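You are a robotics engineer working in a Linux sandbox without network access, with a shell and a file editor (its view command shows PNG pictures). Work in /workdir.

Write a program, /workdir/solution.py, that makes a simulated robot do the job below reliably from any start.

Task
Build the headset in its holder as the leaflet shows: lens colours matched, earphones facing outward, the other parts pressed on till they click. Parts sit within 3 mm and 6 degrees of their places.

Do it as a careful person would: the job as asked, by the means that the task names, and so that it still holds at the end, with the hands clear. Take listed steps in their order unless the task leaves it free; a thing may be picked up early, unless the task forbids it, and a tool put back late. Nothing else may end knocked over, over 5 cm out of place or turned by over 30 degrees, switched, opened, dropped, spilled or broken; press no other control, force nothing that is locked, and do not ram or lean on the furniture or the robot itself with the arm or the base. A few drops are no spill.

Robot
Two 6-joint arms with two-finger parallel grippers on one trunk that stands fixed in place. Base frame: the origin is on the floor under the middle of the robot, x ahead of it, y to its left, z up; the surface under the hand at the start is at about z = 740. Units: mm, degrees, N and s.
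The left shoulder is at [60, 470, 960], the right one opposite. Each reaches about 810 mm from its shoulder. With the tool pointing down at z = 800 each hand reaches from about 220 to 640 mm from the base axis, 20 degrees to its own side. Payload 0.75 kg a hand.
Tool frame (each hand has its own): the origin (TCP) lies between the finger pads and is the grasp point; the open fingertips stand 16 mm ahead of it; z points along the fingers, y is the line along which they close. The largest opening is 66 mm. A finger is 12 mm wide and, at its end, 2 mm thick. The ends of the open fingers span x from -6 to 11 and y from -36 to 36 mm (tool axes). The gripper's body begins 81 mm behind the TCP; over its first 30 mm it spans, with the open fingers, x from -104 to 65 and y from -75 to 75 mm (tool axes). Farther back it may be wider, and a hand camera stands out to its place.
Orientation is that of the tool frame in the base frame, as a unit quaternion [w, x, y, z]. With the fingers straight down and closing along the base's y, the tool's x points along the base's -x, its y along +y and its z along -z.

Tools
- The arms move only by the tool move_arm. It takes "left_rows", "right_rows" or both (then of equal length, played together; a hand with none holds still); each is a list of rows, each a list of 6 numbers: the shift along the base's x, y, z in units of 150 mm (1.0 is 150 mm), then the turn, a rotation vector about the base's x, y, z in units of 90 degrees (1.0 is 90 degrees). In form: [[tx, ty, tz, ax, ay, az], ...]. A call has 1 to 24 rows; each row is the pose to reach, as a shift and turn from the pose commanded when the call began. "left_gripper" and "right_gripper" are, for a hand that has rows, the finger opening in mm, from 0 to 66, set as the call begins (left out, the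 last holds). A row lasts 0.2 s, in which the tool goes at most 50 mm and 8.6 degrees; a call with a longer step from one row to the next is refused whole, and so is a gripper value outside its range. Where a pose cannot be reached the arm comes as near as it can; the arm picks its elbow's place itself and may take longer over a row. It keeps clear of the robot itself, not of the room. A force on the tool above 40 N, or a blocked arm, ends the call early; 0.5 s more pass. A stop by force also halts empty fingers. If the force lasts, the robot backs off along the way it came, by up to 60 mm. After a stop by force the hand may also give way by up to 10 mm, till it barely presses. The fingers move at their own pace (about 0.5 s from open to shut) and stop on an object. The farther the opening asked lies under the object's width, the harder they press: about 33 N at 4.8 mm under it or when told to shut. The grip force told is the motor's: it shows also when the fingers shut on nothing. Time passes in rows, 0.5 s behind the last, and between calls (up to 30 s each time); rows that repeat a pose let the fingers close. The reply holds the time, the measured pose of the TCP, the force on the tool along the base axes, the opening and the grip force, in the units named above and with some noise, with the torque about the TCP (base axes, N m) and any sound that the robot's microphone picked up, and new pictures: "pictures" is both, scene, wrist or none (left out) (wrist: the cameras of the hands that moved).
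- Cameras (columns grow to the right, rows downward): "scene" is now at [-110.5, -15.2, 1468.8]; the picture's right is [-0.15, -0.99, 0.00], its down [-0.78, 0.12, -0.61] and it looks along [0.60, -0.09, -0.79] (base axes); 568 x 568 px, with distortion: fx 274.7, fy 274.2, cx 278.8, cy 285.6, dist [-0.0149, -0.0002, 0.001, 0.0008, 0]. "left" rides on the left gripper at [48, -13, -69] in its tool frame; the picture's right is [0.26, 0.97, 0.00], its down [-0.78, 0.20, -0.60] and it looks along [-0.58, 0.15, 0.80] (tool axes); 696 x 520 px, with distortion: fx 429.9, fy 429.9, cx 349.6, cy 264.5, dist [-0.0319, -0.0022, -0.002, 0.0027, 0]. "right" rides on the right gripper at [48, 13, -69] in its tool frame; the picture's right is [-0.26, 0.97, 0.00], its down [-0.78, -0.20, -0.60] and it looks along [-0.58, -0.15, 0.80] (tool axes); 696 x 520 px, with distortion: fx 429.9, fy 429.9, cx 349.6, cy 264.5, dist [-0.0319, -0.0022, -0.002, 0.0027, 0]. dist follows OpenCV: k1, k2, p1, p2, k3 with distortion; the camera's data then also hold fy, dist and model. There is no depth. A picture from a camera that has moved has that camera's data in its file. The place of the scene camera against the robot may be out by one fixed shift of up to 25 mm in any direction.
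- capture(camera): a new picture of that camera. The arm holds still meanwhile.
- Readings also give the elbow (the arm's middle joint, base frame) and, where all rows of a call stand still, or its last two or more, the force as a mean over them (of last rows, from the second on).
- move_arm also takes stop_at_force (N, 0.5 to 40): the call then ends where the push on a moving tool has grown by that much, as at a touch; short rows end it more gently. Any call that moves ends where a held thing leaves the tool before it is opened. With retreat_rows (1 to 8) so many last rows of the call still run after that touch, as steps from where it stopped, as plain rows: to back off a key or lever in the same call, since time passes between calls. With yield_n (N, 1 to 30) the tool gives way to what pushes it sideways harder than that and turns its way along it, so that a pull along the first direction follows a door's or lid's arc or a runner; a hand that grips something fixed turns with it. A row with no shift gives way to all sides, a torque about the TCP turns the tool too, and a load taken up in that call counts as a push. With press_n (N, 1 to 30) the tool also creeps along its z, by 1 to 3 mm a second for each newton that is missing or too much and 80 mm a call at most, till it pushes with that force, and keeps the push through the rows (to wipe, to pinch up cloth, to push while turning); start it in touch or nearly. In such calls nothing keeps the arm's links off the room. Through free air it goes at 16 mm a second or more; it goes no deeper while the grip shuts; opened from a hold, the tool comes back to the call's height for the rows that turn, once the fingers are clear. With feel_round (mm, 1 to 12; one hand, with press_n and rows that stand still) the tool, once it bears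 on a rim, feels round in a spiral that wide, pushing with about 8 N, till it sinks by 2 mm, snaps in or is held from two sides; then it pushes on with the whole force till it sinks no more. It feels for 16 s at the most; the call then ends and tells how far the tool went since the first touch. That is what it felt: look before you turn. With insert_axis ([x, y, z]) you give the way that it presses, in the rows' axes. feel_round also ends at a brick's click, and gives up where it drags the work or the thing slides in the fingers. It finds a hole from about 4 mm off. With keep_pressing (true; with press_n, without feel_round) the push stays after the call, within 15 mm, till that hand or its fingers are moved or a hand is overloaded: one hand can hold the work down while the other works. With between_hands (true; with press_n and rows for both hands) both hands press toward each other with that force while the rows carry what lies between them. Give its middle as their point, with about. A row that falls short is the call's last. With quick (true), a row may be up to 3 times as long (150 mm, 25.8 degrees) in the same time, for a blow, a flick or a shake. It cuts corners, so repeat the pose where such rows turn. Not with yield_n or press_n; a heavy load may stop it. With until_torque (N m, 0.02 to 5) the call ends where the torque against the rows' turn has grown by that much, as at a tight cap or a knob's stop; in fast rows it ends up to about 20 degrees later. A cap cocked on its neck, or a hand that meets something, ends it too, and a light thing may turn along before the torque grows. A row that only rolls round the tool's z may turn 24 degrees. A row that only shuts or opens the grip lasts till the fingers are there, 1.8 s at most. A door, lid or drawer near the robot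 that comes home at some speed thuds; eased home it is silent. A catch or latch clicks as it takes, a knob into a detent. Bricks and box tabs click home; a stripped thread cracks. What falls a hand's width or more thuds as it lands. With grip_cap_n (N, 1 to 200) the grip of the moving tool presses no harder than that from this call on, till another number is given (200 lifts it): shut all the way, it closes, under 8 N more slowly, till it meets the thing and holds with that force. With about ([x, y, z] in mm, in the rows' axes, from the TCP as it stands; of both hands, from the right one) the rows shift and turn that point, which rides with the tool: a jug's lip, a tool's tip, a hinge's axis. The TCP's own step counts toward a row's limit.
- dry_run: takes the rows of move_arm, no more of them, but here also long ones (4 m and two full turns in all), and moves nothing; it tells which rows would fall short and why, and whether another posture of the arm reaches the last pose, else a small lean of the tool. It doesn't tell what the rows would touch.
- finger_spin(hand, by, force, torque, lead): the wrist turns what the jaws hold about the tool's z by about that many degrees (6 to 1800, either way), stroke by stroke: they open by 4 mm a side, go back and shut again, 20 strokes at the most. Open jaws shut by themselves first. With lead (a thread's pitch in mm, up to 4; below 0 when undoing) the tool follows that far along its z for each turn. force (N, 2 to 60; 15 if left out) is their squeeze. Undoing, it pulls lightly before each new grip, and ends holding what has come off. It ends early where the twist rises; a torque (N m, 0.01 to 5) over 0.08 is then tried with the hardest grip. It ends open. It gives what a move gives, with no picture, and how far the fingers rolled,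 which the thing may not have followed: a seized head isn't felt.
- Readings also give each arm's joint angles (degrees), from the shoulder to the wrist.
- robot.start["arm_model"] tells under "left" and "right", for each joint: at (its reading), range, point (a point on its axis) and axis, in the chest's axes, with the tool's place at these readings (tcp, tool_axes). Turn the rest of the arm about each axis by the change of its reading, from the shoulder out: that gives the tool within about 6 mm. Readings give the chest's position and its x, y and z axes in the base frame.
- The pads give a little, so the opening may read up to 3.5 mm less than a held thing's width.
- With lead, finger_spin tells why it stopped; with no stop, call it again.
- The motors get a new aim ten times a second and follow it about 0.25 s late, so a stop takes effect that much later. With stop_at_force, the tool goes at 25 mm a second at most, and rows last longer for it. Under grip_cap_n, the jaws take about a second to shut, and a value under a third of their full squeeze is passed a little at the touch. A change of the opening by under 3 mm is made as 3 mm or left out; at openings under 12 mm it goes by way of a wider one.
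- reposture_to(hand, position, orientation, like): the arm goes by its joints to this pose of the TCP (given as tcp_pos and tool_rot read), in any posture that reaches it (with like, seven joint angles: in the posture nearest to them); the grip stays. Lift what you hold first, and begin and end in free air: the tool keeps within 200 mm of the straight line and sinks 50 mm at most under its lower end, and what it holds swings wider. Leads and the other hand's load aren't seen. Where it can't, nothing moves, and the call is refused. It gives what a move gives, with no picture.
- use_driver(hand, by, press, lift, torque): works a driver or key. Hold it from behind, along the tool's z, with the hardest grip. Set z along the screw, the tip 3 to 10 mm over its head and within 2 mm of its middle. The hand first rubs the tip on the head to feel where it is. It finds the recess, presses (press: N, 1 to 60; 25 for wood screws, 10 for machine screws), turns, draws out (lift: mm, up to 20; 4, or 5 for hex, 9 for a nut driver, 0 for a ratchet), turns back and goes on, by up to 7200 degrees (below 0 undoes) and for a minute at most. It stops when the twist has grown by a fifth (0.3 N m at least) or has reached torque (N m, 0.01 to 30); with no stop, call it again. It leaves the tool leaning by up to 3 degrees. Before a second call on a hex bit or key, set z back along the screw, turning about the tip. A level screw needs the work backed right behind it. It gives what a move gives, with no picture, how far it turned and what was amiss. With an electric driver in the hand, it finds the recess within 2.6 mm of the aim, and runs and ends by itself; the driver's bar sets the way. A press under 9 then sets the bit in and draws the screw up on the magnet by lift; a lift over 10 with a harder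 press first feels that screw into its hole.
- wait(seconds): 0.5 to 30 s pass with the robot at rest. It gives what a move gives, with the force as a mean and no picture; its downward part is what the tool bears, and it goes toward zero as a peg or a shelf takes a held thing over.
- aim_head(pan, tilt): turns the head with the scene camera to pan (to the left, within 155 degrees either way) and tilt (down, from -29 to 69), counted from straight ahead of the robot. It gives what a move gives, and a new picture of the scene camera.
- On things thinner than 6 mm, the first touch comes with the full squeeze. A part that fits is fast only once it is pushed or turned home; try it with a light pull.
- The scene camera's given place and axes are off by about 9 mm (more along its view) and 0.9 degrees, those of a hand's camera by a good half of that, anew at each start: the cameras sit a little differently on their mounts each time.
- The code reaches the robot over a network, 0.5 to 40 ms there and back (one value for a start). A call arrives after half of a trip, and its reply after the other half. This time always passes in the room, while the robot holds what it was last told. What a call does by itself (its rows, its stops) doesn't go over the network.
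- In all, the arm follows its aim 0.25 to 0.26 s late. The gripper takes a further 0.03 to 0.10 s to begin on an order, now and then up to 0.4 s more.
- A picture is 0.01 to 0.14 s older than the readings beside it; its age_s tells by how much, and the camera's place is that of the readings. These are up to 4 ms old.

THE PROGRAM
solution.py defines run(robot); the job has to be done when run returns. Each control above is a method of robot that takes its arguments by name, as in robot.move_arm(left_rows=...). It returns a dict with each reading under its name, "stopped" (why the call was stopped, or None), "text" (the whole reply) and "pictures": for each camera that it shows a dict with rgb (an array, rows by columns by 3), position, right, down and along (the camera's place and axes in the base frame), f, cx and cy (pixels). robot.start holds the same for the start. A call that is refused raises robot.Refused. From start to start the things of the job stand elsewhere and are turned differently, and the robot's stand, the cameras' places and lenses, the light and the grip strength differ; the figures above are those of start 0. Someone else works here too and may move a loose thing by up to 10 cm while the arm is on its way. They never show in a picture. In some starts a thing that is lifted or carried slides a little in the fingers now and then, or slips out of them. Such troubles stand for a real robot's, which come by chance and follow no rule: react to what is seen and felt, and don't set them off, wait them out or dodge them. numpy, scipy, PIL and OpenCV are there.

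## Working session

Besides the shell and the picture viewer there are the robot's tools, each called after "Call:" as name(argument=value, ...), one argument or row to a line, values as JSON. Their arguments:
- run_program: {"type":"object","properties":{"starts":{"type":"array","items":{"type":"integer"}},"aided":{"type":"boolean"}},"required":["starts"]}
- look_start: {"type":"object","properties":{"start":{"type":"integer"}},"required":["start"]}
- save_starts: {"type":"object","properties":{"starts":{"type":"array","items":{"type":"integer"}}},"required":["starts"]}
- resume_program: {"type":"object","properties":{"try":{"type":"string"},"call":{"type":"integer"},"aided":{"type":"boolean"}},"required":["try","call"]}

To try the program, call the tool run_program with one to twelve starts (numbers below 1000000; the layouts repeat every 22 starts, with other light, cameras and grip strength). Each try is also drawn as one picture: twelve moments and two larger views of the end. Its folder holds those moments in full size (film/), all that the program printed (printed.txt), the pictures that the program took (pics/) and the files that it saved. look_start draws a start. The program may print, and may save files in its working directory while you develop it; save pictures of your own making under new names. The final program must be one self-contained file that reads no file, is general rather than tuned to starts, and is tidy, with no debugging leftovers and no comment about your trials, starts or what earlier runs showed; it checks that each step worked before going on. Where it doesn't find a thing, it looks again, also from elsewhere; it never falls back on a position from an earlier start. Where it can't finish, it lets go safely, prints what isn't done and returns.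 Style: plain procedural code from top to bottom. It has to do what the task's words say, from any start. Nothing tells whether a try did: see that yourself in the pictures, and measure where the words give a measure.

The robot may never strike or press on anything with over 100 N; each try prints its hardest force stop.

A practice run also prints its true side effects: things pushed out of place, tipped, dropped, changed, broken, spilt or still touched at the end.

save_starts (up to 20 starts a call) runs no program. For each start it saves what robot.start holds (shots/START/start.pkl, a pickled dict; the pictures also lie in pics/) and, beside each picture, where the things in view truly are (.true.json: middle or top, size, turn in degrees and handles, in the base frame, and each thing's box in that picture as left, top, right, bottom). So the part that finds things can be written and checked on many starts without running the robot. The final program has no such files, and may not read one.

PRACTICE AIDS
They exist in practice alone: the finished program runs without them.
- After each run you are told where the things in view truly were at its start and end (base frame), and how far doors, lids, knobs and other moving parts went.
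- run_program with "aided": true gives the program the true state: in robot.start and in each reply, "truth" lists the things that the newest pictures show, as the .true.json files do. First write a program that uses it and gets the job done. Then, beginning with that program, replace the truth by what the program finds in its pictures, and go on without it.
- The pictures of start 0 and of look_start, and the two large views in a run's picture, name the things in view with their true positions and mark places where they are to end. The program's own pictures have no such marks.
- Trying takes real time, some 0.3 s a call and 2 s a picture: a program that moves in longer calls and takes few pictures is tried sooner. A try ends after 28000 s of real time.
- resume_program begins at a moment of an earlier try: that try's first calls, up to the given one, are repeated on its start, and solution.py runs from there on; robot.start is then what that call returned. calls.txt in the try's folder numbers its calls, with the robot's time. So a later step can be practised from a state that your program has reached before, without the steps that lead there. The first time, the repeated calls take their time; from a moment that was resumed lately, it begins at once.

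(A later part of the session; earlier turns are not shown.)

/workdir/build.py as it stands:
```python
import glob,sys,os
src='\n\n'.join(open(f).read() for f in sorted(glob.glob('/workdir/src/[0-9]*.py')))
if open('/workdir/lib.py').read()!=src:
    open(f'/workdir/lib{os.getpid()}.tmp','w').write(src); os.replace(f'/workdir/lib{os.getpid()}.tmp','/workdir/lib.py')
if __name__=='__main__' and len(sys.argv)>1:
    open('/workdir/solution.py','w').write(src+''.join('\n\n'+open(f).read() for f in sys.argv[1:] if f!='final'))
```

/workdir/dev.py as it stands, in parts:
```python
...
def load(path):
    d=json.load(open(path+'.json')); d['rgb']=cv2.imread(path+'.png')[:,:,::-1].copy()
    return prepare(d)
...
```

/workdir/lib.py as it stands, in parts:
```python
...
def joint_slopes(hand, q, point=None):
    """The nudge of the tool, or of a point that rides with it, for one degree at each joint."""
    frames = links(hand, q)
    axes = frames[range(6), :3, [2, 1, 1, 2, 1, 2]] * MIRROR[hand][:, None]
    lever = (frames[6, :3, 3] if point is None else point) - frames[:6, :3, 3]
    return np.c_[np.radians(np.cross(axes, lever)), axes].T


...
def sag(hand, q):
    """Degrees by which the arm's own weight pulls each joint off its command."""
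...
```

```bash
cd /workdir; cat > an3.py <<'E'
from dv import *
h='right'; D=[]
for run in ('009_start0','009_start2','008_start0','008_start2'):
    L=pickle.load(open(f'runs/{run}/log.pkl','rb')); last=None
    for e in L:
        if e[0]=='call': last=e
        elif e[0] in('j0','j1','j2','j4','same','vary','vary4','slow','sweep','servo'):
            r=last[4]; q=e[2]; c=e[1][-1]
            S=joint_slopes(h,q); W=np.r_[r[h+'_ft_force'],r[h+'_ft_torque']]
            tau=np.degrees(S[:3]).T@W[:3]/1000+S[3:].T@W[3:]
            D.append((run,e[0],q,c,tau,c+sag(h,q)-q))
for grp in ('009','008'):
  d=[x for x in D if x[0].startswith(grp)]
  tau=np.array([x[4] for x in d]); lag=np.array([x[5] for x in d]); print(grp,'tau sd',tau.std(0),'lag sd',lag.std(0))
  for j in range(6):
    print(j,'slope lag/tau',np.polyfit(tau[:,j],lag[:,j],1),'inverse',1/np.polyfit(lag[:,j],tau[:,j],1)[0],'corr',np.corrcoef(tau[:,j],lag[:,j])[0,1].round(2))
for x in D[:48]: print(x[1],x[4],x[5])
E
OMP_NUM_THREADS=1 python3 an3.py
```

```text
009 tau sd [0.32 0.81 1.45 0.13 0.97 0.06] lag sd [0.21 0.26 0.42 0.12 0.29 0.18]
0 slope lag/tau [-0.28  0.04] inverse -1.5325547491655687 corr -0.43
1 slope lag/tau [0.01 0.53] inverse 7.7164473075760025 corr 0.04
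2 slope lag/tau [-0.1  -0.22] inverse -0.8129601332506012 corr -0.35
3 slope lag/tau [-0.32 -0.03] inverse -2.560575669220513 corr -0.35
4 slope lag/tau [-0.1   0.15] inverse -0.8410095875919822 corr -0.35
5 slope lag/tau [-1.68 -0.1 ] inverse -5.516051154951408 corr -0.55
008 tau sd [0.33 0.63 1.44 0.11 0.79 0.05] lag sd [0.26 0.59 0.43 0.28 0.23 0.31]
0 slope lag/tau [-0.38 -0.02] inverse -1.5726031519852368 corr -0.49
1 slope lag/tau [-0.5  -0.01] inverse -1.7612416015793595 corr -0.53
2 slope lag/tau [-0.26 -0.06] inverse -0.344761940277048 corr -0.87
3 slope lag/tau [-0.93 -0.08] inverse -6.423090233152834 corr -0.38
4 slope lag/tau [0.03 0.01] inverse 2.4290449570009525 corr 0.12
5 slope lag/tau [-1.63  0.04] inverse -23.976687366293092 corr -0.26
j0 [-0.13  0.95  2.74 -0.1   2.02 -0.04] [ 0.43  0.9  -1.22 -0.    0.43  0.25]
j0 [-0.59  0.68  2.54 -0.25  2.05 -0.08] [ 0.43  0.62 -0.59  0.01  0.07  0.23]
j0 [-0.15  0.49  1.37 -0.09  1.08 -0.08] [ 0.47  0.61 -0.57  0.    0.08  0.22]
j0 [-0.12  1.27  2.78 -0.11  1.93 -0.08] [ 0.31  0.63 -0.56 -0.01  0.08  0.07]
j0 [ 0.06  1.56  2.8  -0.06  1.82 -0.09] [ 0.35  0.62 -0.55 -0.02  0.09  0.06]
j0 [-0.33  0.96  2.55 -0.17  1.93 -0.05] [ 0.3   0.43 -0.42  0.01  0.07 -0.11]
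j0 [-0.24  0.64  1.7  -0.09  1.33  0.07] [ 0.34  0.44 -0.41 -0.18  0.1  -0.03]
j0 [-0.42  0.21  0.52 -0.17  0.44  0.05] [ 0.39  0.44 -0.4  -0.21  0.23 -0.03]
j0 [0.27 0.76 2.41 0.18 1.86 0.06] [ 0.43  0.44 -0.42 -0.19  0.06 -0.04]
j0 [-0.19  1.13  2.86 -0.02  2.08  0.01] [ 0.36  0.45 -0.33 -0.14 -0.11 -0.1 ]
j0 [-0.52  1.47  2.78 -0.11  1.86  0.03] [ 0.28  0.41 -0.2  -0.08 -0.13 -0.06]
j0 [-0.35  1.24  2.54 -0.07  1.75  0.03] [ 0.32  0.36 -0.12 -0.08 -0.17 -0.06]
j1 [-0.89  0.95  2.29 -0.24  1.67 -0.  ] [ 0.32  0.43 -0.12 -0.11 -0.13 -0.06]
j1 [-0.5  -0.62  0.08 -0.15  0.42 -0.02] [ 0.3   0.46 -0.09 -0.12 -0.12 -0.07]
j1 [-0.47  0.28  0.58 -0.09  0.48  0.01] [ 0.3   0.5  -0.09 -0.12 -0.11 -0.07]
j1 [ 0.19 -0.44  0.05  0.1   0.34 -0.01] [ 0.24  0.52 -0.11 -0.08  0.08 -0.03]
j1 [-0.41 -1.38 -1.41 -0.13 -0.57 -0.07] [ 0.23  0.61 -0.13 -0.08  0.31 -0.09]
j1 [-0.02 -1.02 -1.3   0.06 -0.67  0.  ] [ 0.23  0.64 -0.12 -0.1   0.29 -0.08]
j1 [-0.11 -1.43 -1.69 -0.04 -0.82 -0.03] [ 0.23  0.7  -0.33 -0.08  0.52 -0.09]
j1 [ 0.21 -0.85  0.15  0.08  0.56 -0.04] [ 0.23  0.73 -0.33 -0.1   0.49 -0.09]
j1 [-0.6   1.49  2.98 -0.18  2.02  0.08] [ 0.22  0.41 -0.34 -0.09 -0.03 -0.06]
j1 [-0.21  0.97  2.66 -0.03  1.94  0.09] [ 0.21  0.46 -0.23 -0.09 -0.12 -0.06]
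j1 [-0.75  0.71  2.56 -0.23  2.05  0.04] [ 0.21  0.45 -0.21 -0.11 -0.12 -0.06]
j1 [-0.05 -0.73 -0.75  0.02 -0.28  0.05] [ 0.2   0.44 -0.09 -0.12  0.02 -0.07]
j2 [-0.26  0.41  1.08 -0.07  0.8   0.08] [ 0.19  0.46 -0.19 -0.12  0.06 -0.07]
j2 [-0.14  0.47  1.22 -0.02  0.89  0.04] [ 0.19  0.45 -0.24 -0.11  0.06 -0.  ]
j2 [0.24 0.34 1.04 0.17 0.79 0.08] [ 0.18  0.45 -0.28 -0.11  0.07 -0.01]
j2 [-0.4   1.25  2.93 -0.1   2.09  0.08] [ 0.17  0.45 -0.31 -0.09 -0.11 -0.01]
j2 [-0.25  1.31  3.01 -0.08  2.15  0.04] [ 0.16  0.39 -0.18 -0.07 -0.21 -0.02]
j2 [-0.04  1.58  3.17 -0.    2.16  0.04] [ 0.16  0.37 -0.19 -0.07 -0.22 -0.02]
j2 [0.17 0.83 2.25 0.05 1.68 0.07] [ 0.16  0.35 -0.18 -0.08 -0.25  0.03]
j2 [ 0.22  0.7   1.93  0.02  1.54 -0.03] [ 0.16  0.32 -0.02 -0.11 -0.37  0.04]
j2 [ 0.11  0.42  1.57  0.01  1.35 -0.02] [ 0.16  0.33 -0.08 -0.11 -0.32  0.04]
j2 [-0.14  1.52  3.1  -0.1   2.14  0.  ] [ 0.16  0.17  0.1  -0.09 -0.3   0.04]
j2 [-0.17  1.08  2.95 -0.12  2.24 -0.05] [ 0.16  0.14  0.12 -0.09 -0.32  0.04]
j2 [-0.36 -0.89 -1.57 -0.12 -0.98 -0.07] [ 0.15  0.14  0.09 -0.    0.17 -0.08]
j4 [-0.04 -1.03 -1.85 -0.01 -1.18 -0.02] [ 0.15  0.14  0.08  0.03  0.23 -0.01]
j4 [-0.   -1.32 -1.76  0.01 -0.96 -0.04] [ 0.12  0.14  0.07  0.08  0.18 -0.02]
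j4 [-0.18 -1.28 -1.75 -0.08 -0.98 -0.06] [ 0.12  0.14  0.05  0.08  0.12 -0.03]
j4 [ 0.08 -1.43 -1.85  0.02 -0.99 -0.04] [ 0.12  0.16  0.    0.08  0.11 -0.03]
j4 [-0.65 -0.97 -1.56 -0.22 -0.94 -0.07] [ 0.11  0.15 -0.01  0.07  0.06 -0.03]
j4 [ 0.45 -0.36 -1.27  0.18 -0.95 -0.04] [ 0.11  0.15 -0.01  0.05 -0.03 -0.03]
j4 [-0.03 -0.81 -1.2  -0.02 -0.69 -0.05] [ 0.1   0.13 -0.02  0.05 -0.07 -0.04]
j4 [-0.56  0.35  0.04 -0.14 -0.12 -0.  ] [ 0.09  0.13 -0.03  0.05 -0.12 -0.04]
j4 [-0.53  0.84  2.24 -0.19  1.65 -0.06] [ 0.1   0.13 -0.01  0.06 -0.39 -0.05]
j4 [-0.41  1.06  2.34 -0.11  1.66 -0.05] [ 0.09  0.15 -0.02  0.08 -0.42 -0.04]
j4 [-0.43  1.56  2.49 -0.13  1.53 -0.05] [ 0.09  0.15 -0.    0.08 -0.46 -0.04]
j4 [ 0.26 -0.61 -0.43  0.08 -0.07 -0.05] [ 0.08  0.17 -0.03  0.27 -0.12 -0.05]
```

```bash
cd /workdir; ls; wc -l src/*.py
```

```text
an1.py
an2.py
an3.py
arm1.pkl
arm_data.py
arm_fit.py
arm_fit2.py
ba.py
body.pkl
build.py
core.py
crop.py
dbg.py
dev.py
dv.py
e1.py
e2.py
e3.py
finger.pkl
fit_body.py
fit_finger.py
fit_parts.py
hyst.py
lay.py
lib.py
lib0.py
mont.py
parts.pkl
pics
plot.py
pm.py
runs
shots
solution.py
src
start0
stiff.py
t_col.py
t_det.py
t_dry.py
t_f2.py
t_f3.py
t_feat.py
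t_find.py
t_hand.py
t_hard.py
t_leaf.py
t_plan.py
t_sum.py
t_yaw.py
v
  257 src/1core.py
  138 src/2models.py
   63 src/3arm.py
  225 src/4belief.py
  158 src/5find.py
  215 src/6plan.py
  126 src/7move.py
  109 src/8work.py
 1291 total
```

```bash
cd /workdir; cat src/1core.py src/2models.py
```

```text
import copy
import functools
import itertools

import cv2
import numpy as np
from scipy.spatial import ConvexHull, cKDTree
from scipy.spatial.transform import Rotation

# ---------------------------------------------------------------- poses


def pose(p=(0, 0, 0), rot=None):
    T = np.eye(4)
    T[:3, 3] = p
    if rot is not None:
        T[:3, :3] = rot
    return T


def turn(axis, degrees):
    """A pose that only turns about x, y or z."""
    i, j = {"x": (1, 2), "y": (2, 0), "z": (0, 1)}[axis]
    c, s = np.cos(np.radians(degrees)), np.sin(np.radians(degrees))
    T = np.eye(4)
    T[i, i], T[i, j], T[j, i], T[j, j] = c, -s, s, c
    return T


def inv(T):
    return pose(-T[:3, :3].T @ T[:3, 3], T[:3, :3].T)


def apply(T, points):
    return np.asarray(points, float) @ T[:3, :3].T + T[:3, 3]


def nudged(T, d):
    """T shifted by d[:3] (mm) and turned about its own origin by the rotation vector d[3:] (degrees)."""
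    return pose(T[:3, 3] + d[:3], cv2.Rodrigues(np.radians(np.asarray(d[3:], float)))[0] @ T[:3, :3])


def between(A, B):
    """The nudge that takes pose A to pose B."""
    return np.r_[B[:3, 3] - A[:3, 3], Rotation.from_matrix(B[:3, :3] @ A[:3, :3].T).as_rotvec(degrees=True)]


def norm(v):
    return np.linalg.norm(v, axis=-1)


# ---------------------------------------------------------------- solid models


def box(x0, x1, y0, y1, z0, z1):
    return np.array([(x, y, z) for x in (x0, x1) for y in (y0, y1) for z in (z0, z1)], float)


def slab(half_x, half_y, z0, z1, x=0.0, y=0.0):
    return box(x - half_x, x + half_x, y - half_y, y + half_y, z0, z1)


def drum(*levels, y=0.0, sides=32):
    """Points of a round solid, from (radius, z) levels."""
    a = np.arange(sides) * 2 * np.pi / sides
    return np.array([(r * np.cos(t), y + r * np.sin(t), z) for r, z in levels for t in a])


def rounded(half_x, half_y, radius, *levels):
    """Points of a slab with round corners, from (inset, z) levels."""
    return np.array([(sx * (half_x - radius + (radius - inset) * np.cos(t)), sy * (half_y - radius + (radius - inset) * np.sin(t)), z)
                     for inset, z in levels for sx in (-1, 1) for sy in (-1, 1) for t in np.radians([0, 22.5, 45, 67.5, 90])])


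def hull(points):
    """Planes (outward normal, offset) and edges (two ends, two face normals) of a convex body."""
    h = ConvexHull(points)
    normal = h.equations[:, :3]
    edges = [(*points[np.delete(h.simplices[i], k)], normal[i], normal[j])
             for i in range(len(normal)) for k, j in enumerate(h.neighbors[i]) if j > i and normal[i] @ normal[j] < 0.9999]
    _, first = np.unique(h.equations.round(3) + 0.0, axis=0, return_index=True)
    return h.equations[first], np.array(edges)


def shape(*solids):
    """A model made of (colour, points) or (colour, points, points of a hole through it) convex solids."""
    made, edges = [], []
    for colour, points, *hole in solids:
        planes, own = hull(points)
        edges.append(own)
        made.append({"colour": np.array(colour, float), "points": points, "planes": planes, "hole": None})
        if hole:
            walls, own = hull(hole[0])
            made[-1]["hole"] = walls[norm(walls[:, None] - planes).min(1) > 0.01]
            edges.append(own)
    return {"solids": made, "edges": np.concatenate(edges), "points": np.vstack([s["points"] for s in made])}


# ---------------------------------------------------------------- pictures


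def prepare(picture):
    """A picture freed of distortion, in brightness and two colour-difference channels."""
    K = np.array([[picture["f"], 0, picture["cx"]], [0, picture["fy"], picture["cy"]], [0, 0, 1]])
    height, width = picture["rgb"].shape[:2]
    maps = cv2.initUndistortRectifyMap(K, np.array(picture["dist"], float), None, K, (width, height), cv2.CV_32FC1)
    rgb = cv2.remap(picture["rgb"].astype(np.float32), *maps, cv2.INTER_LINEAR, borderMode=cv2.BORDER_REPLICATE)
    told = pose(picture["position"], Rotation.from_matrix(np.c_[picture["right"], picture["down"], picture["along"]]).as_matrix())
    return {"rgb": rgb, "ycc": cv2.GaussianBlur(rgb @ CHANNELS.T, (0, 0), 0.7), "f": K[[0, 1], [0, 1]], "c": K[:2, 2],
            "size": np.array([width, height]), "told": told}


CHANNELS = np.array([[0.33, 0.34, 0.33], [0.8, 0, -0.8], [-0.6, 1.2, -0.6]], np.float32)
WOOD = np.array([185.0, 155.0, 95.0])


def project(view, points):
    return points[..., :2] / np.maximum(points[..., 2:], 1e-3) * view["f"] + view["c"]


def rays(view, pixels):
    return np.concatenate([(pixels - view["c"]) / view["f"], np.ones(pixels.shape[:-1] + (1,))], -1)


def sample(image, pixels):
    flat = pixels.reshape(len(pixels), -1, 2).astype(np.float32)
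    found = cv2.remap(image, flat, None, cv2.INTER_LINEAR, borderMode=cv2.BORDER_REPLICATE)
    return found.reshape(pixels.shape[:-1] + image.shape[2:])


def crossing(planes, origin, directions):
    """Depths at which rays enter and leave a convex body, and the faces there."""
    along = directions @ planes[:, :3].T
    depth = -(planes[:, :3] @ origin + planes[:, 3]) / np.where(np.abs(along) < 1e-9, 1e-9, along)
    entering, leaving = np.where(along <= -1e-9, depth, -np.inf), np.where(along > -1e-9, depth, np.inf)
    return entering.max(1), leaving.min(1), entering.argmax(1), leaving.argmin(1)


def cast(view, scene, up, pixels):
    """Depth, index in the scene and expected colour at some pixels; the scene lists (model, pose in the camera)."""
    directions = rays(view, pixels)
    depth, owner, colour = np.full(len(pixels), 1e4), np.full(len(pixels), -1), np.tile(WOOD, (len(pixels), 1))
    for index, (model, T) in enumerate(scene):
        origin, own_up = inv(T)[:3, 3], up @ T[:3, :3]
        near = covered(view, apply(T, model["points"]), pixels, np.arange(len(pixels)))
        for solid in model["solids"] if len(near) else ():
            at = covered(view, apply(T, solid["points"]), pixels, near)
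            if not len(at):
                continue
            d = directions[at] @ T[:3, :3]
            enter, leave, face, _ = crossing(solid["planes"], origin, d)
            light = 0.72 + 0.28 * (solid["planes"][face, :3] @ own_up)
            if solid["hole"] is not None:
                hole_in, hole_out, _, face = crossing(solid["hole"], origin, d)
                hollow = (hole_in <= enter) & (enter < hole_out)
                enter = np.where(hollow, hole_out, enter)
                light = np.where(hollow, 0.55 - 0.2 * (solid["hole"][face, :3] @ own_up), light)
            hit = (enter < leave) & (enter > 1) & (enter < depth[at])
            depth[at[hit]], owner[at[hit]], colour[at[hit]] = enter[hit], index, light[hit, None] * solid["colour"]
    return depth, owner, colour


def covered(view, points, pixels, among):
    """Those of the pixels that lie in the box round the picture of some points."""
    if points[:, 2].max() < 1:
        return among[:0]
    if points[:, 2].min() < 1:
        return among
    corners, p = project(view, points), pixels[among]
    low, high = corners.min(0), corners.max(0)
    return among[(p[:, 0] >= low[0]) & (p[:, 0] <= high[0]) & (p[:, 1] >= low[1]) & (p[:, 1] <= high[1])]


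def outline(view, scene, up, wanted, spacing=7.0):
    """Points on the visible edges of the wanted scene members, each with the colour steps expected across it."""
    found = []
    for index in wanted:
        model, T = scene[index]
        a, b, n1, n2 = model["edges"].transpose(1, 0, 2)
        sight = a - inv(T)[:3, 3]
        shown = ((n1 * n2).sum(1) < 0.75) | ((n1 * sight).sum(1) * (n2 * sight).sum(1) < 0)
        a, b = a[shown], b[shown]
        distance = np.maximum(np.minimum(apply(T, a)[:, 2], apply(T, b)[:, 2]), 50)
        ends = np.cumsum(norm(b - a) * view["f"][0] / distance / spacing)
        marks = np.arange(0.5, ends[-1])
        edge = np.searchsorted(ends, marks)
        starts = np.r_[0, ends[:-1]]
        points = a[edge] + (b - a)[edge] * ((marks - starts[edge]) / (ends - starts)[edge])[:, None]
        seen = apply(T, points)
        pixels = project(view, seen)
        step = project(view, seen + ((b - a) / norm(b - a)[:, None])[edge] @ T[:3, :3].T * 0.1) - pixels
        good = (seen[:, 2] > 15) & (pixels > 8).all(1) & (pixels < view["size"] - 9).all(1) & (norm(step) * seen[:, 2] > 0.03 * view["f"][0])
        normal = step[:, ::-1] * [1, -1] / (norm(step)[:, None] + 1e-9)
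        found.append(np.c_[np.full(len(points), index), points, pixels, normal, seen[:, 2]][good])
    found = np.vstack(found)
    found = found[cast(view, scene, up, found[:, 4:6])[0] > found[:, 8] - 0.7]
    across = found[:, None, 4:6] + found[:, None, 6:8] * np.arange(-4.5, 5)[:, None]
    depth, owner, colour = cast(view, scene, up, across.reshape(-1, 2))
    steps = np.diff(colour.reshape(-1, 10, 3) @ CHANNELS.T, axis=1)
    hidden = ((owner.reshape(-1, 10) != found[:, :1]) & (depth.reshape(-1, 10) < found[:, 8:] - 3)).any(1)
    keep = (norm(steps[:, 4]) > 7) & (norm(steps[:, 4]) > 0.3 * norm(steps).max(1)) & ~hidden
    found, steps = found[keep], steps[keep]
    blur = np.exp(-0.5 * ((np.arange(9)[:, None] - np.arange(9)) / 1.15) ** 2) / 2.88
    return {"owner": found[:, 0].astype(int), "points": found[:, 1:4], "pixels": found[:, 4:6], "normal": found[:, 6:8],
            "steps": np.einsum("jk,nkc->njc", blur, steps) * PROFILE[:, None]}


PROFILE = np.exp(-0.5 * (np.arange(-4, 5) / 3.0) ** 2)


def edge_matches(view, edges, reach):
    """For each outline point the three best shifts along its normal (pixels), and how alike the picture is there."""
    tangent = edges["normal"][:, ::-1] * [1, -1]
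    line = edges["pixels"][:, None] + edges["normal"][:, None] * np.arange(-reach - 5.5, reach + 6)[:, None]
    colour = sum(sample(view["ycc"], line + tangent[:, None] * k) for k in (-2, 0, 2)) / 3
    windows = np.lib.stride_tricks.sliding_window_view(np.diff(colour, axis=1), 9, axis=1) * PROFILE
    expected = np.sqrt((edges["steps"] ** 2).sum((1, 2)))[:, None]
    response = np.einsum("nsck,nkc->ns", windows, edges["steps"]) / expected
    alike = response / np.sqrt((windows ** 2).sum((2, 3)) + (0.2 * expected) ** 2 + 2)
    left, middle, right = response[:, :-2], response[:, 1:-1], response[:, 2:]
    peak = np.where((middle > left) & (middle >= right), np.maximum(alike[:, 1:-1], 0), 0)
    shift = np.arange(-reach, reach + 1) + np.clip(0.5 * (right - left) / np.maximum(2 * middle - left - right, 1e-6), -1, 1)
    best = np.argsort(-peak, axis=1)[:, :3]
    return np.take_along_axis(shift, best, 1), np.take_along_axis(peak, best, 1)


def pull(shifts, alike, predicted, spread):
    """The shift that each point asks for, given the predicted one, and the trust in it."""
    weight = alike ** 3 * np.exp(-0.5 * ((shifts - predicted[:, None]) / spread) ** 2)
    total = weight.sum(1)
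    return (weight * shifts).sum(1) / (total + 1e-9), total / (total + 0.12)


def pixel_slopes(view, T, points, normal):
    """Change of each point's place along its normal (pixels) with a nudge of its model's pose in the camera."""
    seen = apply(T, points)
    g = normal * view["f"] / seen[:, 2:]
    g = np.c_[g, -(g * seen[:, :2]).sum(1) / seen[:, 2]]
    return np.c_[g, np.radians(np.cross(seen - T[:3, 3], g))]


def best_shift(view, edges, reach, stride=2):
    """The shift of a whole outline (pixels) at which the picture is most like it, and how alike."""
    if stride not in view:
        smooth = cv2.GaussianBlur(view["ycc"], (0, 0), 0.8 * stride)[::stride, ::stride]
        slope = np.concatenate([np.gradient(smooth, axis=1), np.gradient(smooth, axis=0)], 2)
        view[stride] = slope / np.sqrt((slope ** 2).sum(2, keepdims=True) + 6.0 ** 2)
    n = int(reach / stride)
    step = edges["steps"][:, 2:7].sum(1)
    step /= np.sqrt((step ** 2).sum(1, keepdims=True) + 12.0 ** 2)
    wanted = np.c_[step * edges["normal"][:, :1], step * edges["normal"][:, 1:]].astype(np.float32)
    corner = np.round(edges["pixels"] / stride).astype(int)
    low, high = corner.min(0), corner.max(0) + 1
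    field = np.pad(view[stride], ((n, n + 1), (n, n + 1), (0, 0)))[low[1]:high[1] + 2 * n, low[0]:high[0] + 2 * n]
    score = sum(field[y:y + 2 * n + 1, x:x + 2 * n + 1] @ w for (x, y), w in zip(corner - low, wanted)) / norm(wanted).sum()
    y, x = np.unravel_index(score.argmax(), score.shape)
    return np.array([x - n, y - n], float) * stride, score[y, x]
# ---------------------------------------------------------------- the things (mm, origin under the middle)

TABLE = 740.0
WHITE, GREY, DARK, BLACK = (205, 203, 197), (112, 110, 110), (50, 48, 47), (36, 34, 33)
BLUE, ORANGE, TEAL, FINGER_BLACK = (45, 75, 135), (205, 95, 22), (55, 85, 110), (11, 11, 11)
X, Y, Z = np.eye(3)


def body_model():
    solids = [(WHITE, rounded(51, 98.1, 12, (0, 8), (0, 43.6), (0.45, 44.65), (1.5, 45.1))),
              (DARK, rounded(45.1, 73, 6.3, (0, 44), (0, 47.6))),
              (WHITE, slab(48.6, 77.2, 45.1, 52.3), slab(46.5, 74.5, 45.1, 52.3)),
              ((80, 80, 82), slab(9.1, 13.15, 47.6, 53.3, x=-34), slab(7.5, 11.5, 47.6, 53.3, x=-34))]
    for side, colour in ((1, BLUE), (-1, ORANGE)):
        solids.append((colour, *(drum((r, 47.6), (r, 54.35), y=32 * side) + 3 * X for r in (23.9, 21.5))))
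        solids.append((WHITE, slab(15.25, 6.3, 45.1, 65.1, y=87.1 * side), slab(12.5, 3.5, 45.1, 65.1, y=87.1 * side)))
    return shape(*solids)


def holder_model():
    slots = [(TEAL, slab(7.9, 16.7, 3.3, 20.9, x, -178), slab(3.5, 12.5, 3.3, 20.9, x, -178)) for x in (-80, -20)]
    return shape((TEAL, slab(62, 109, 0, 22.2), slab(51.8, 99.1, 0, 22.2)), (TEAL, slab(62.85, 109.9, 0, 7.1)),
                 (TEAL, slab(50, 22, 0, 3.3, -50, -178)), *slots)


def barrel_model(colour):
    return shape((BLACK, drum((20.9, 0), (20.9, 20))), (colour, drum((21, 7.8), (21, 17.2))),
                 (DARK, drum((18.15, 20), (18.15, 25.3))), ((32, 37, 50), drum((14.6, 24.3), (14.6, 25.4))))


def ring_model(colour):
    return shape((colour, drum((23.07, 0), (23.07, 10.1)), drum((19.3, 0), (19.3, 10.1))))


def cushion_model():
    walls = [(-74, 74, 34, 46), (-74, -62, -46, 46), (62, 74, -46, 46), (-74, -22.75, -46, -34), (22.75, 74, -46, -34)]
    return shape(*[(DARK, np.vstack([box(a, b, c, d, 0, 33.1), box(a + 4, b - 4, c + 4, d - 4, 33.1, 37)])) for a, b, c, d in walls])


def band_model():
    def arc(wide, high, half, angles):
        return np.array([(wide * np.cos(t), y, 19.8 + high * np.sin(t)) for t in np.radians(angles) for y in (-half, half)])

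    whole, pad = np.linspace(0, 180, 25), np.linspace(30.5, 149.5, 9)
    return shape(*[(WHITE, slab(6.3, 15.1, 0, 20.7, x), slab(3.5, 12.5, 0, 16, x)) for x in (-87.1, 87.1)],
                 (WHITE, arc(92, 46.1, 14.75, whole), arc(84.3, 39, 14.75, whole)),
                 *[((58, 56, 56), np.vstack([arc(84.3, 39, 19.2, pad[k:k + 2]), arc(76.2, 29.7, 19.2, pad[k:k + 2])])) for k in range(8)],
                 (WHITE, rounded(39, 22.5, 2.5, (2, 58), (0, 60), (0, 75.8), (2, 77.8))), (GREY, drum((4.9, 77.8), (4.9, 85.8), sides=12)))


def finger_solids():
    wedge = np.array([(x, y, 15.4) for x in (-0.46, 9.53) for y in (-0.34, 0.93)] + [(x, y, -38.8) for x in (-19.6, 20.6) for y in (4.8, 24)])
    knuckle = [(18.8 + 9.4 * np.cos(t), -49.4 + 9.4 * np.sin(t)) for t in np.radians(np.arange(-30, 130, 15))]
    return wedge, np.array([(x, 1.13 - 0.0954 * z + y, z) for x, z in knuckle + [(-15.8, -28), (-24, -50), (-18, -70), (8.3, -70)] for y in (0, 18.65)])


BODY, HOLDER = body_model(), holder_model()
LEAFLET_LEAN = turn("y", 30)
LEAFLET = shape(((215, 212, 196), apply(LEAFLET_LEAN, box(0, 4, -210, 210, 2, 306))))
NOSE = shape((GREY, slab(10.85, 6.6, 0, 11.2)), (GREY, np.vstack([slab(10.85, 6.6, 11.2, 11.3), slab(5.55, 6.15, 23.4, 23.5)])))
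STRAP = shape(((190, 187, 182), slab(2.75, 11.65, 0, 127.4)), (GREY, slab(5.8, 14.85, 46, 48.85)))
EARPHONE = shape((BLACK, slab(6.15, 15.05, 0, 35.5), slab(3.6, 12.6, 0, 35.5)),
                 (BLACK, rounded(18, 16.9, 9.35, (0, 6.15), (0, 15.5), (2, 17.5))[:, ::-1] + 17.9 * Z))
DIAL = shape((GREY, drum((16.95, 0), (16.95, 12.5), (16.2, 13.25))))
FINGER = finger_solids()
PALM = shape((FINGER_BLACK, box(-22, 28, -75, 75, -111, -72)), (FINGER_BLACK, box(28, 65, -32, 32, -111, -58)),
             (FINGER_BLACK, box(-104, -22, -23, 23, -135, -92)), (FINGER_BLACK, box(-30, 30, -30, 30, -225, -111)))
FOREARM_MODEL = shape((FINGER_BLACK, box(-30, 30, -35, 35, -300, 25)))
PAD = np.array([4.5, 0, 12.4])


def grasps(*pinches):
    """Tool poses in a part's frame, with widths and costs, from (point, closing axis, width, cost) pinches."""
    poses, rest = [], []
    for point, axis, width, cost in pinches:
        first = np.cross(axis, X if abs(axis[2]) > 0.9 else Z)
        for y in (axis, -axis):
            for angle in np.arange(0, 360, 7.5):
                poses.append(pose(point, np.c_[np.cross(y, first), y, first]) @ turn("y", angle) @ pose(-PAD))
                rest.append((width, cost))
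    return np.array(poses), *np.array(rest).T


def round_grasps(width, *heights):
    return grasps(*[(z * Z, turn("z", a)[:3, 0], width, cost) for z, cost in heights for a in range(0, 180, 15)])


def part(model, goal, turns, held_by, depth, rests, press):
    """goal: its pose on the body; turns: in how many turns it fits there; depth: how far it goes in;
    rests: the ways it can lie on the table, the usual one first, each with the risk of setting it down so; press: where to push it home."""
    flat = [(turn("z", 360 * k / turns) @ held_by[0]).reshape(-1, 16) for k in range(turns)]
    return {"model": model, "goal": goal, "round": turns > 2, "twins": cKDTree(flat[0]).query(flat)[1],
            "grasps": held_by[0], "widths": held_by[1], "costs": held_by[2], "depth": depth, "press": np.array(press, float),
            "rests": [(pose(-apply(rest, model["points"])[:, 2].min() * Z) @ rest, risk) for rest, risk in rests]}


def parts_list():
    """The parts in the leaflet's order."""
    upright, on_side, upside_down, quarter, never = np.eye(4), turn("x", 90), turn("x", 180), turn("z", 90), np.inf
    parts = {"nose guard": part(
        NOSE, pose([-34, 0, 48]) @ quarter, 2,
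        grasps((13 * Z, Y, 14, 0), *[((0, y, z), X, 22, 0.5) for y in (-1.5, 1.5) for z in (8, 12)],
               *[((0, y, 12), Z, 24, 1.5) for y in (-1.5, 1.5)]),
        6, [(on_side, 2), (upright, 2), (turn("y", 90), never), (turn("y", 113), never)], [(0, 0, 24)])}
    colours = (("blue", BLUE, 32), ("orange", ORANGE, -32))
    for name, colour, y in colours:
        parts[f"{name} lens barrel"] = part(barrel_model(colour), pose([3, y, 48]), 24, round_grasps(42, (15, 0)),
                                            7, [(upright, 2), (on_side, 8), (upside_down, never)], [(0, 0, 26)])
    for name, colour, y in colours:
        parts[f"{name} lens ring"] = part(ring_model(colour), pose([3, y, 68]), 24, round_grasps(46, (5.5, 0), (7.5, 0.2)),
                                          6, [(upright, 2)], [(0, 0, 11)])
    parts["face cushion"] = part(
        cushion_model(), pose([0, 0, 48]) @ turn("z", -90), 1,
        grasps(*[((x, 40, 24), Y, 12, abs(x) / 60) for x in (-30, 0, 30)], *[((x, y, 24), X, 12, 1) for x in (-68, 68) for y in (-12, 12)],
               *[((x, -40, 24), Y, 12, 1.5) for x in (-40, 40)]),
        5, [(upright, 2), (upside_down, never)], [(0, 40, 38), (-68, -10, 38), (68, -10, 38)])
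    sides = (("left", 1), ("right", -1))
    for name, side in sides:
        parts[f"{name} strap arm"] = part(
            STRAP, pose([0, 87 * side, 48]) @ quarter, 2,
            grasps(*[(z * Z, axis, width, z / 150 + cost) for z in (70, 90, 112) for axis, width, cost in ((X, 6, 0), (Y, 24, 0.3))]),
            18, [(turn("y", 92.2), 3), (turn("y", 86.3), never)], [(0, 0, 128)])
    for name, side in sides:
        parts[f"{name} earphone"] = part(
            EARPHONE, pose([0, 87 * side, 97.5]) @ turn("z", 90 * side), 1,
            grasps(((6, 0, 20), X, 24, 0), ((10, 0, 20), Y, 34, 0.3)),
            78.5, [(upright, 2), (turn("y", 90), 4), (turn("y", -90), 4), (on_side, 4), (turn("x", -90), 4)], [])
    parts["head band"] = part(
        band_model(), pose([0, 0, 160]) @ quarter, 2,
        grasps(*[((0, y, 63.5), Z, 28.5, 0) for y in (-12, 12)], (66 * Z, Y, 45, 0),
               *[((x, y, 12), X, 12.6, 2) for x in (-87, 87) for y in (-3, 3)]),
        16, [(turn("x", 83), 2), (upright, 2)], [(-20, 0, 78), (20, 0, 78)])
    parts["strap dial"] = part(DIAL, pose([0, 0, 238]), 24, round_grasps(34, (6.5, 0), (8.5, 0.2)), 8, [(upright, 2)], [(0, 0, 14)])
    return parts


PARTS = parts_list()
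MODELS = {"body": BODY, "holder": HOLDER, "leaflet": LEAFLET, **{name: p["model"] for name, p in PARTS.items()}}
```

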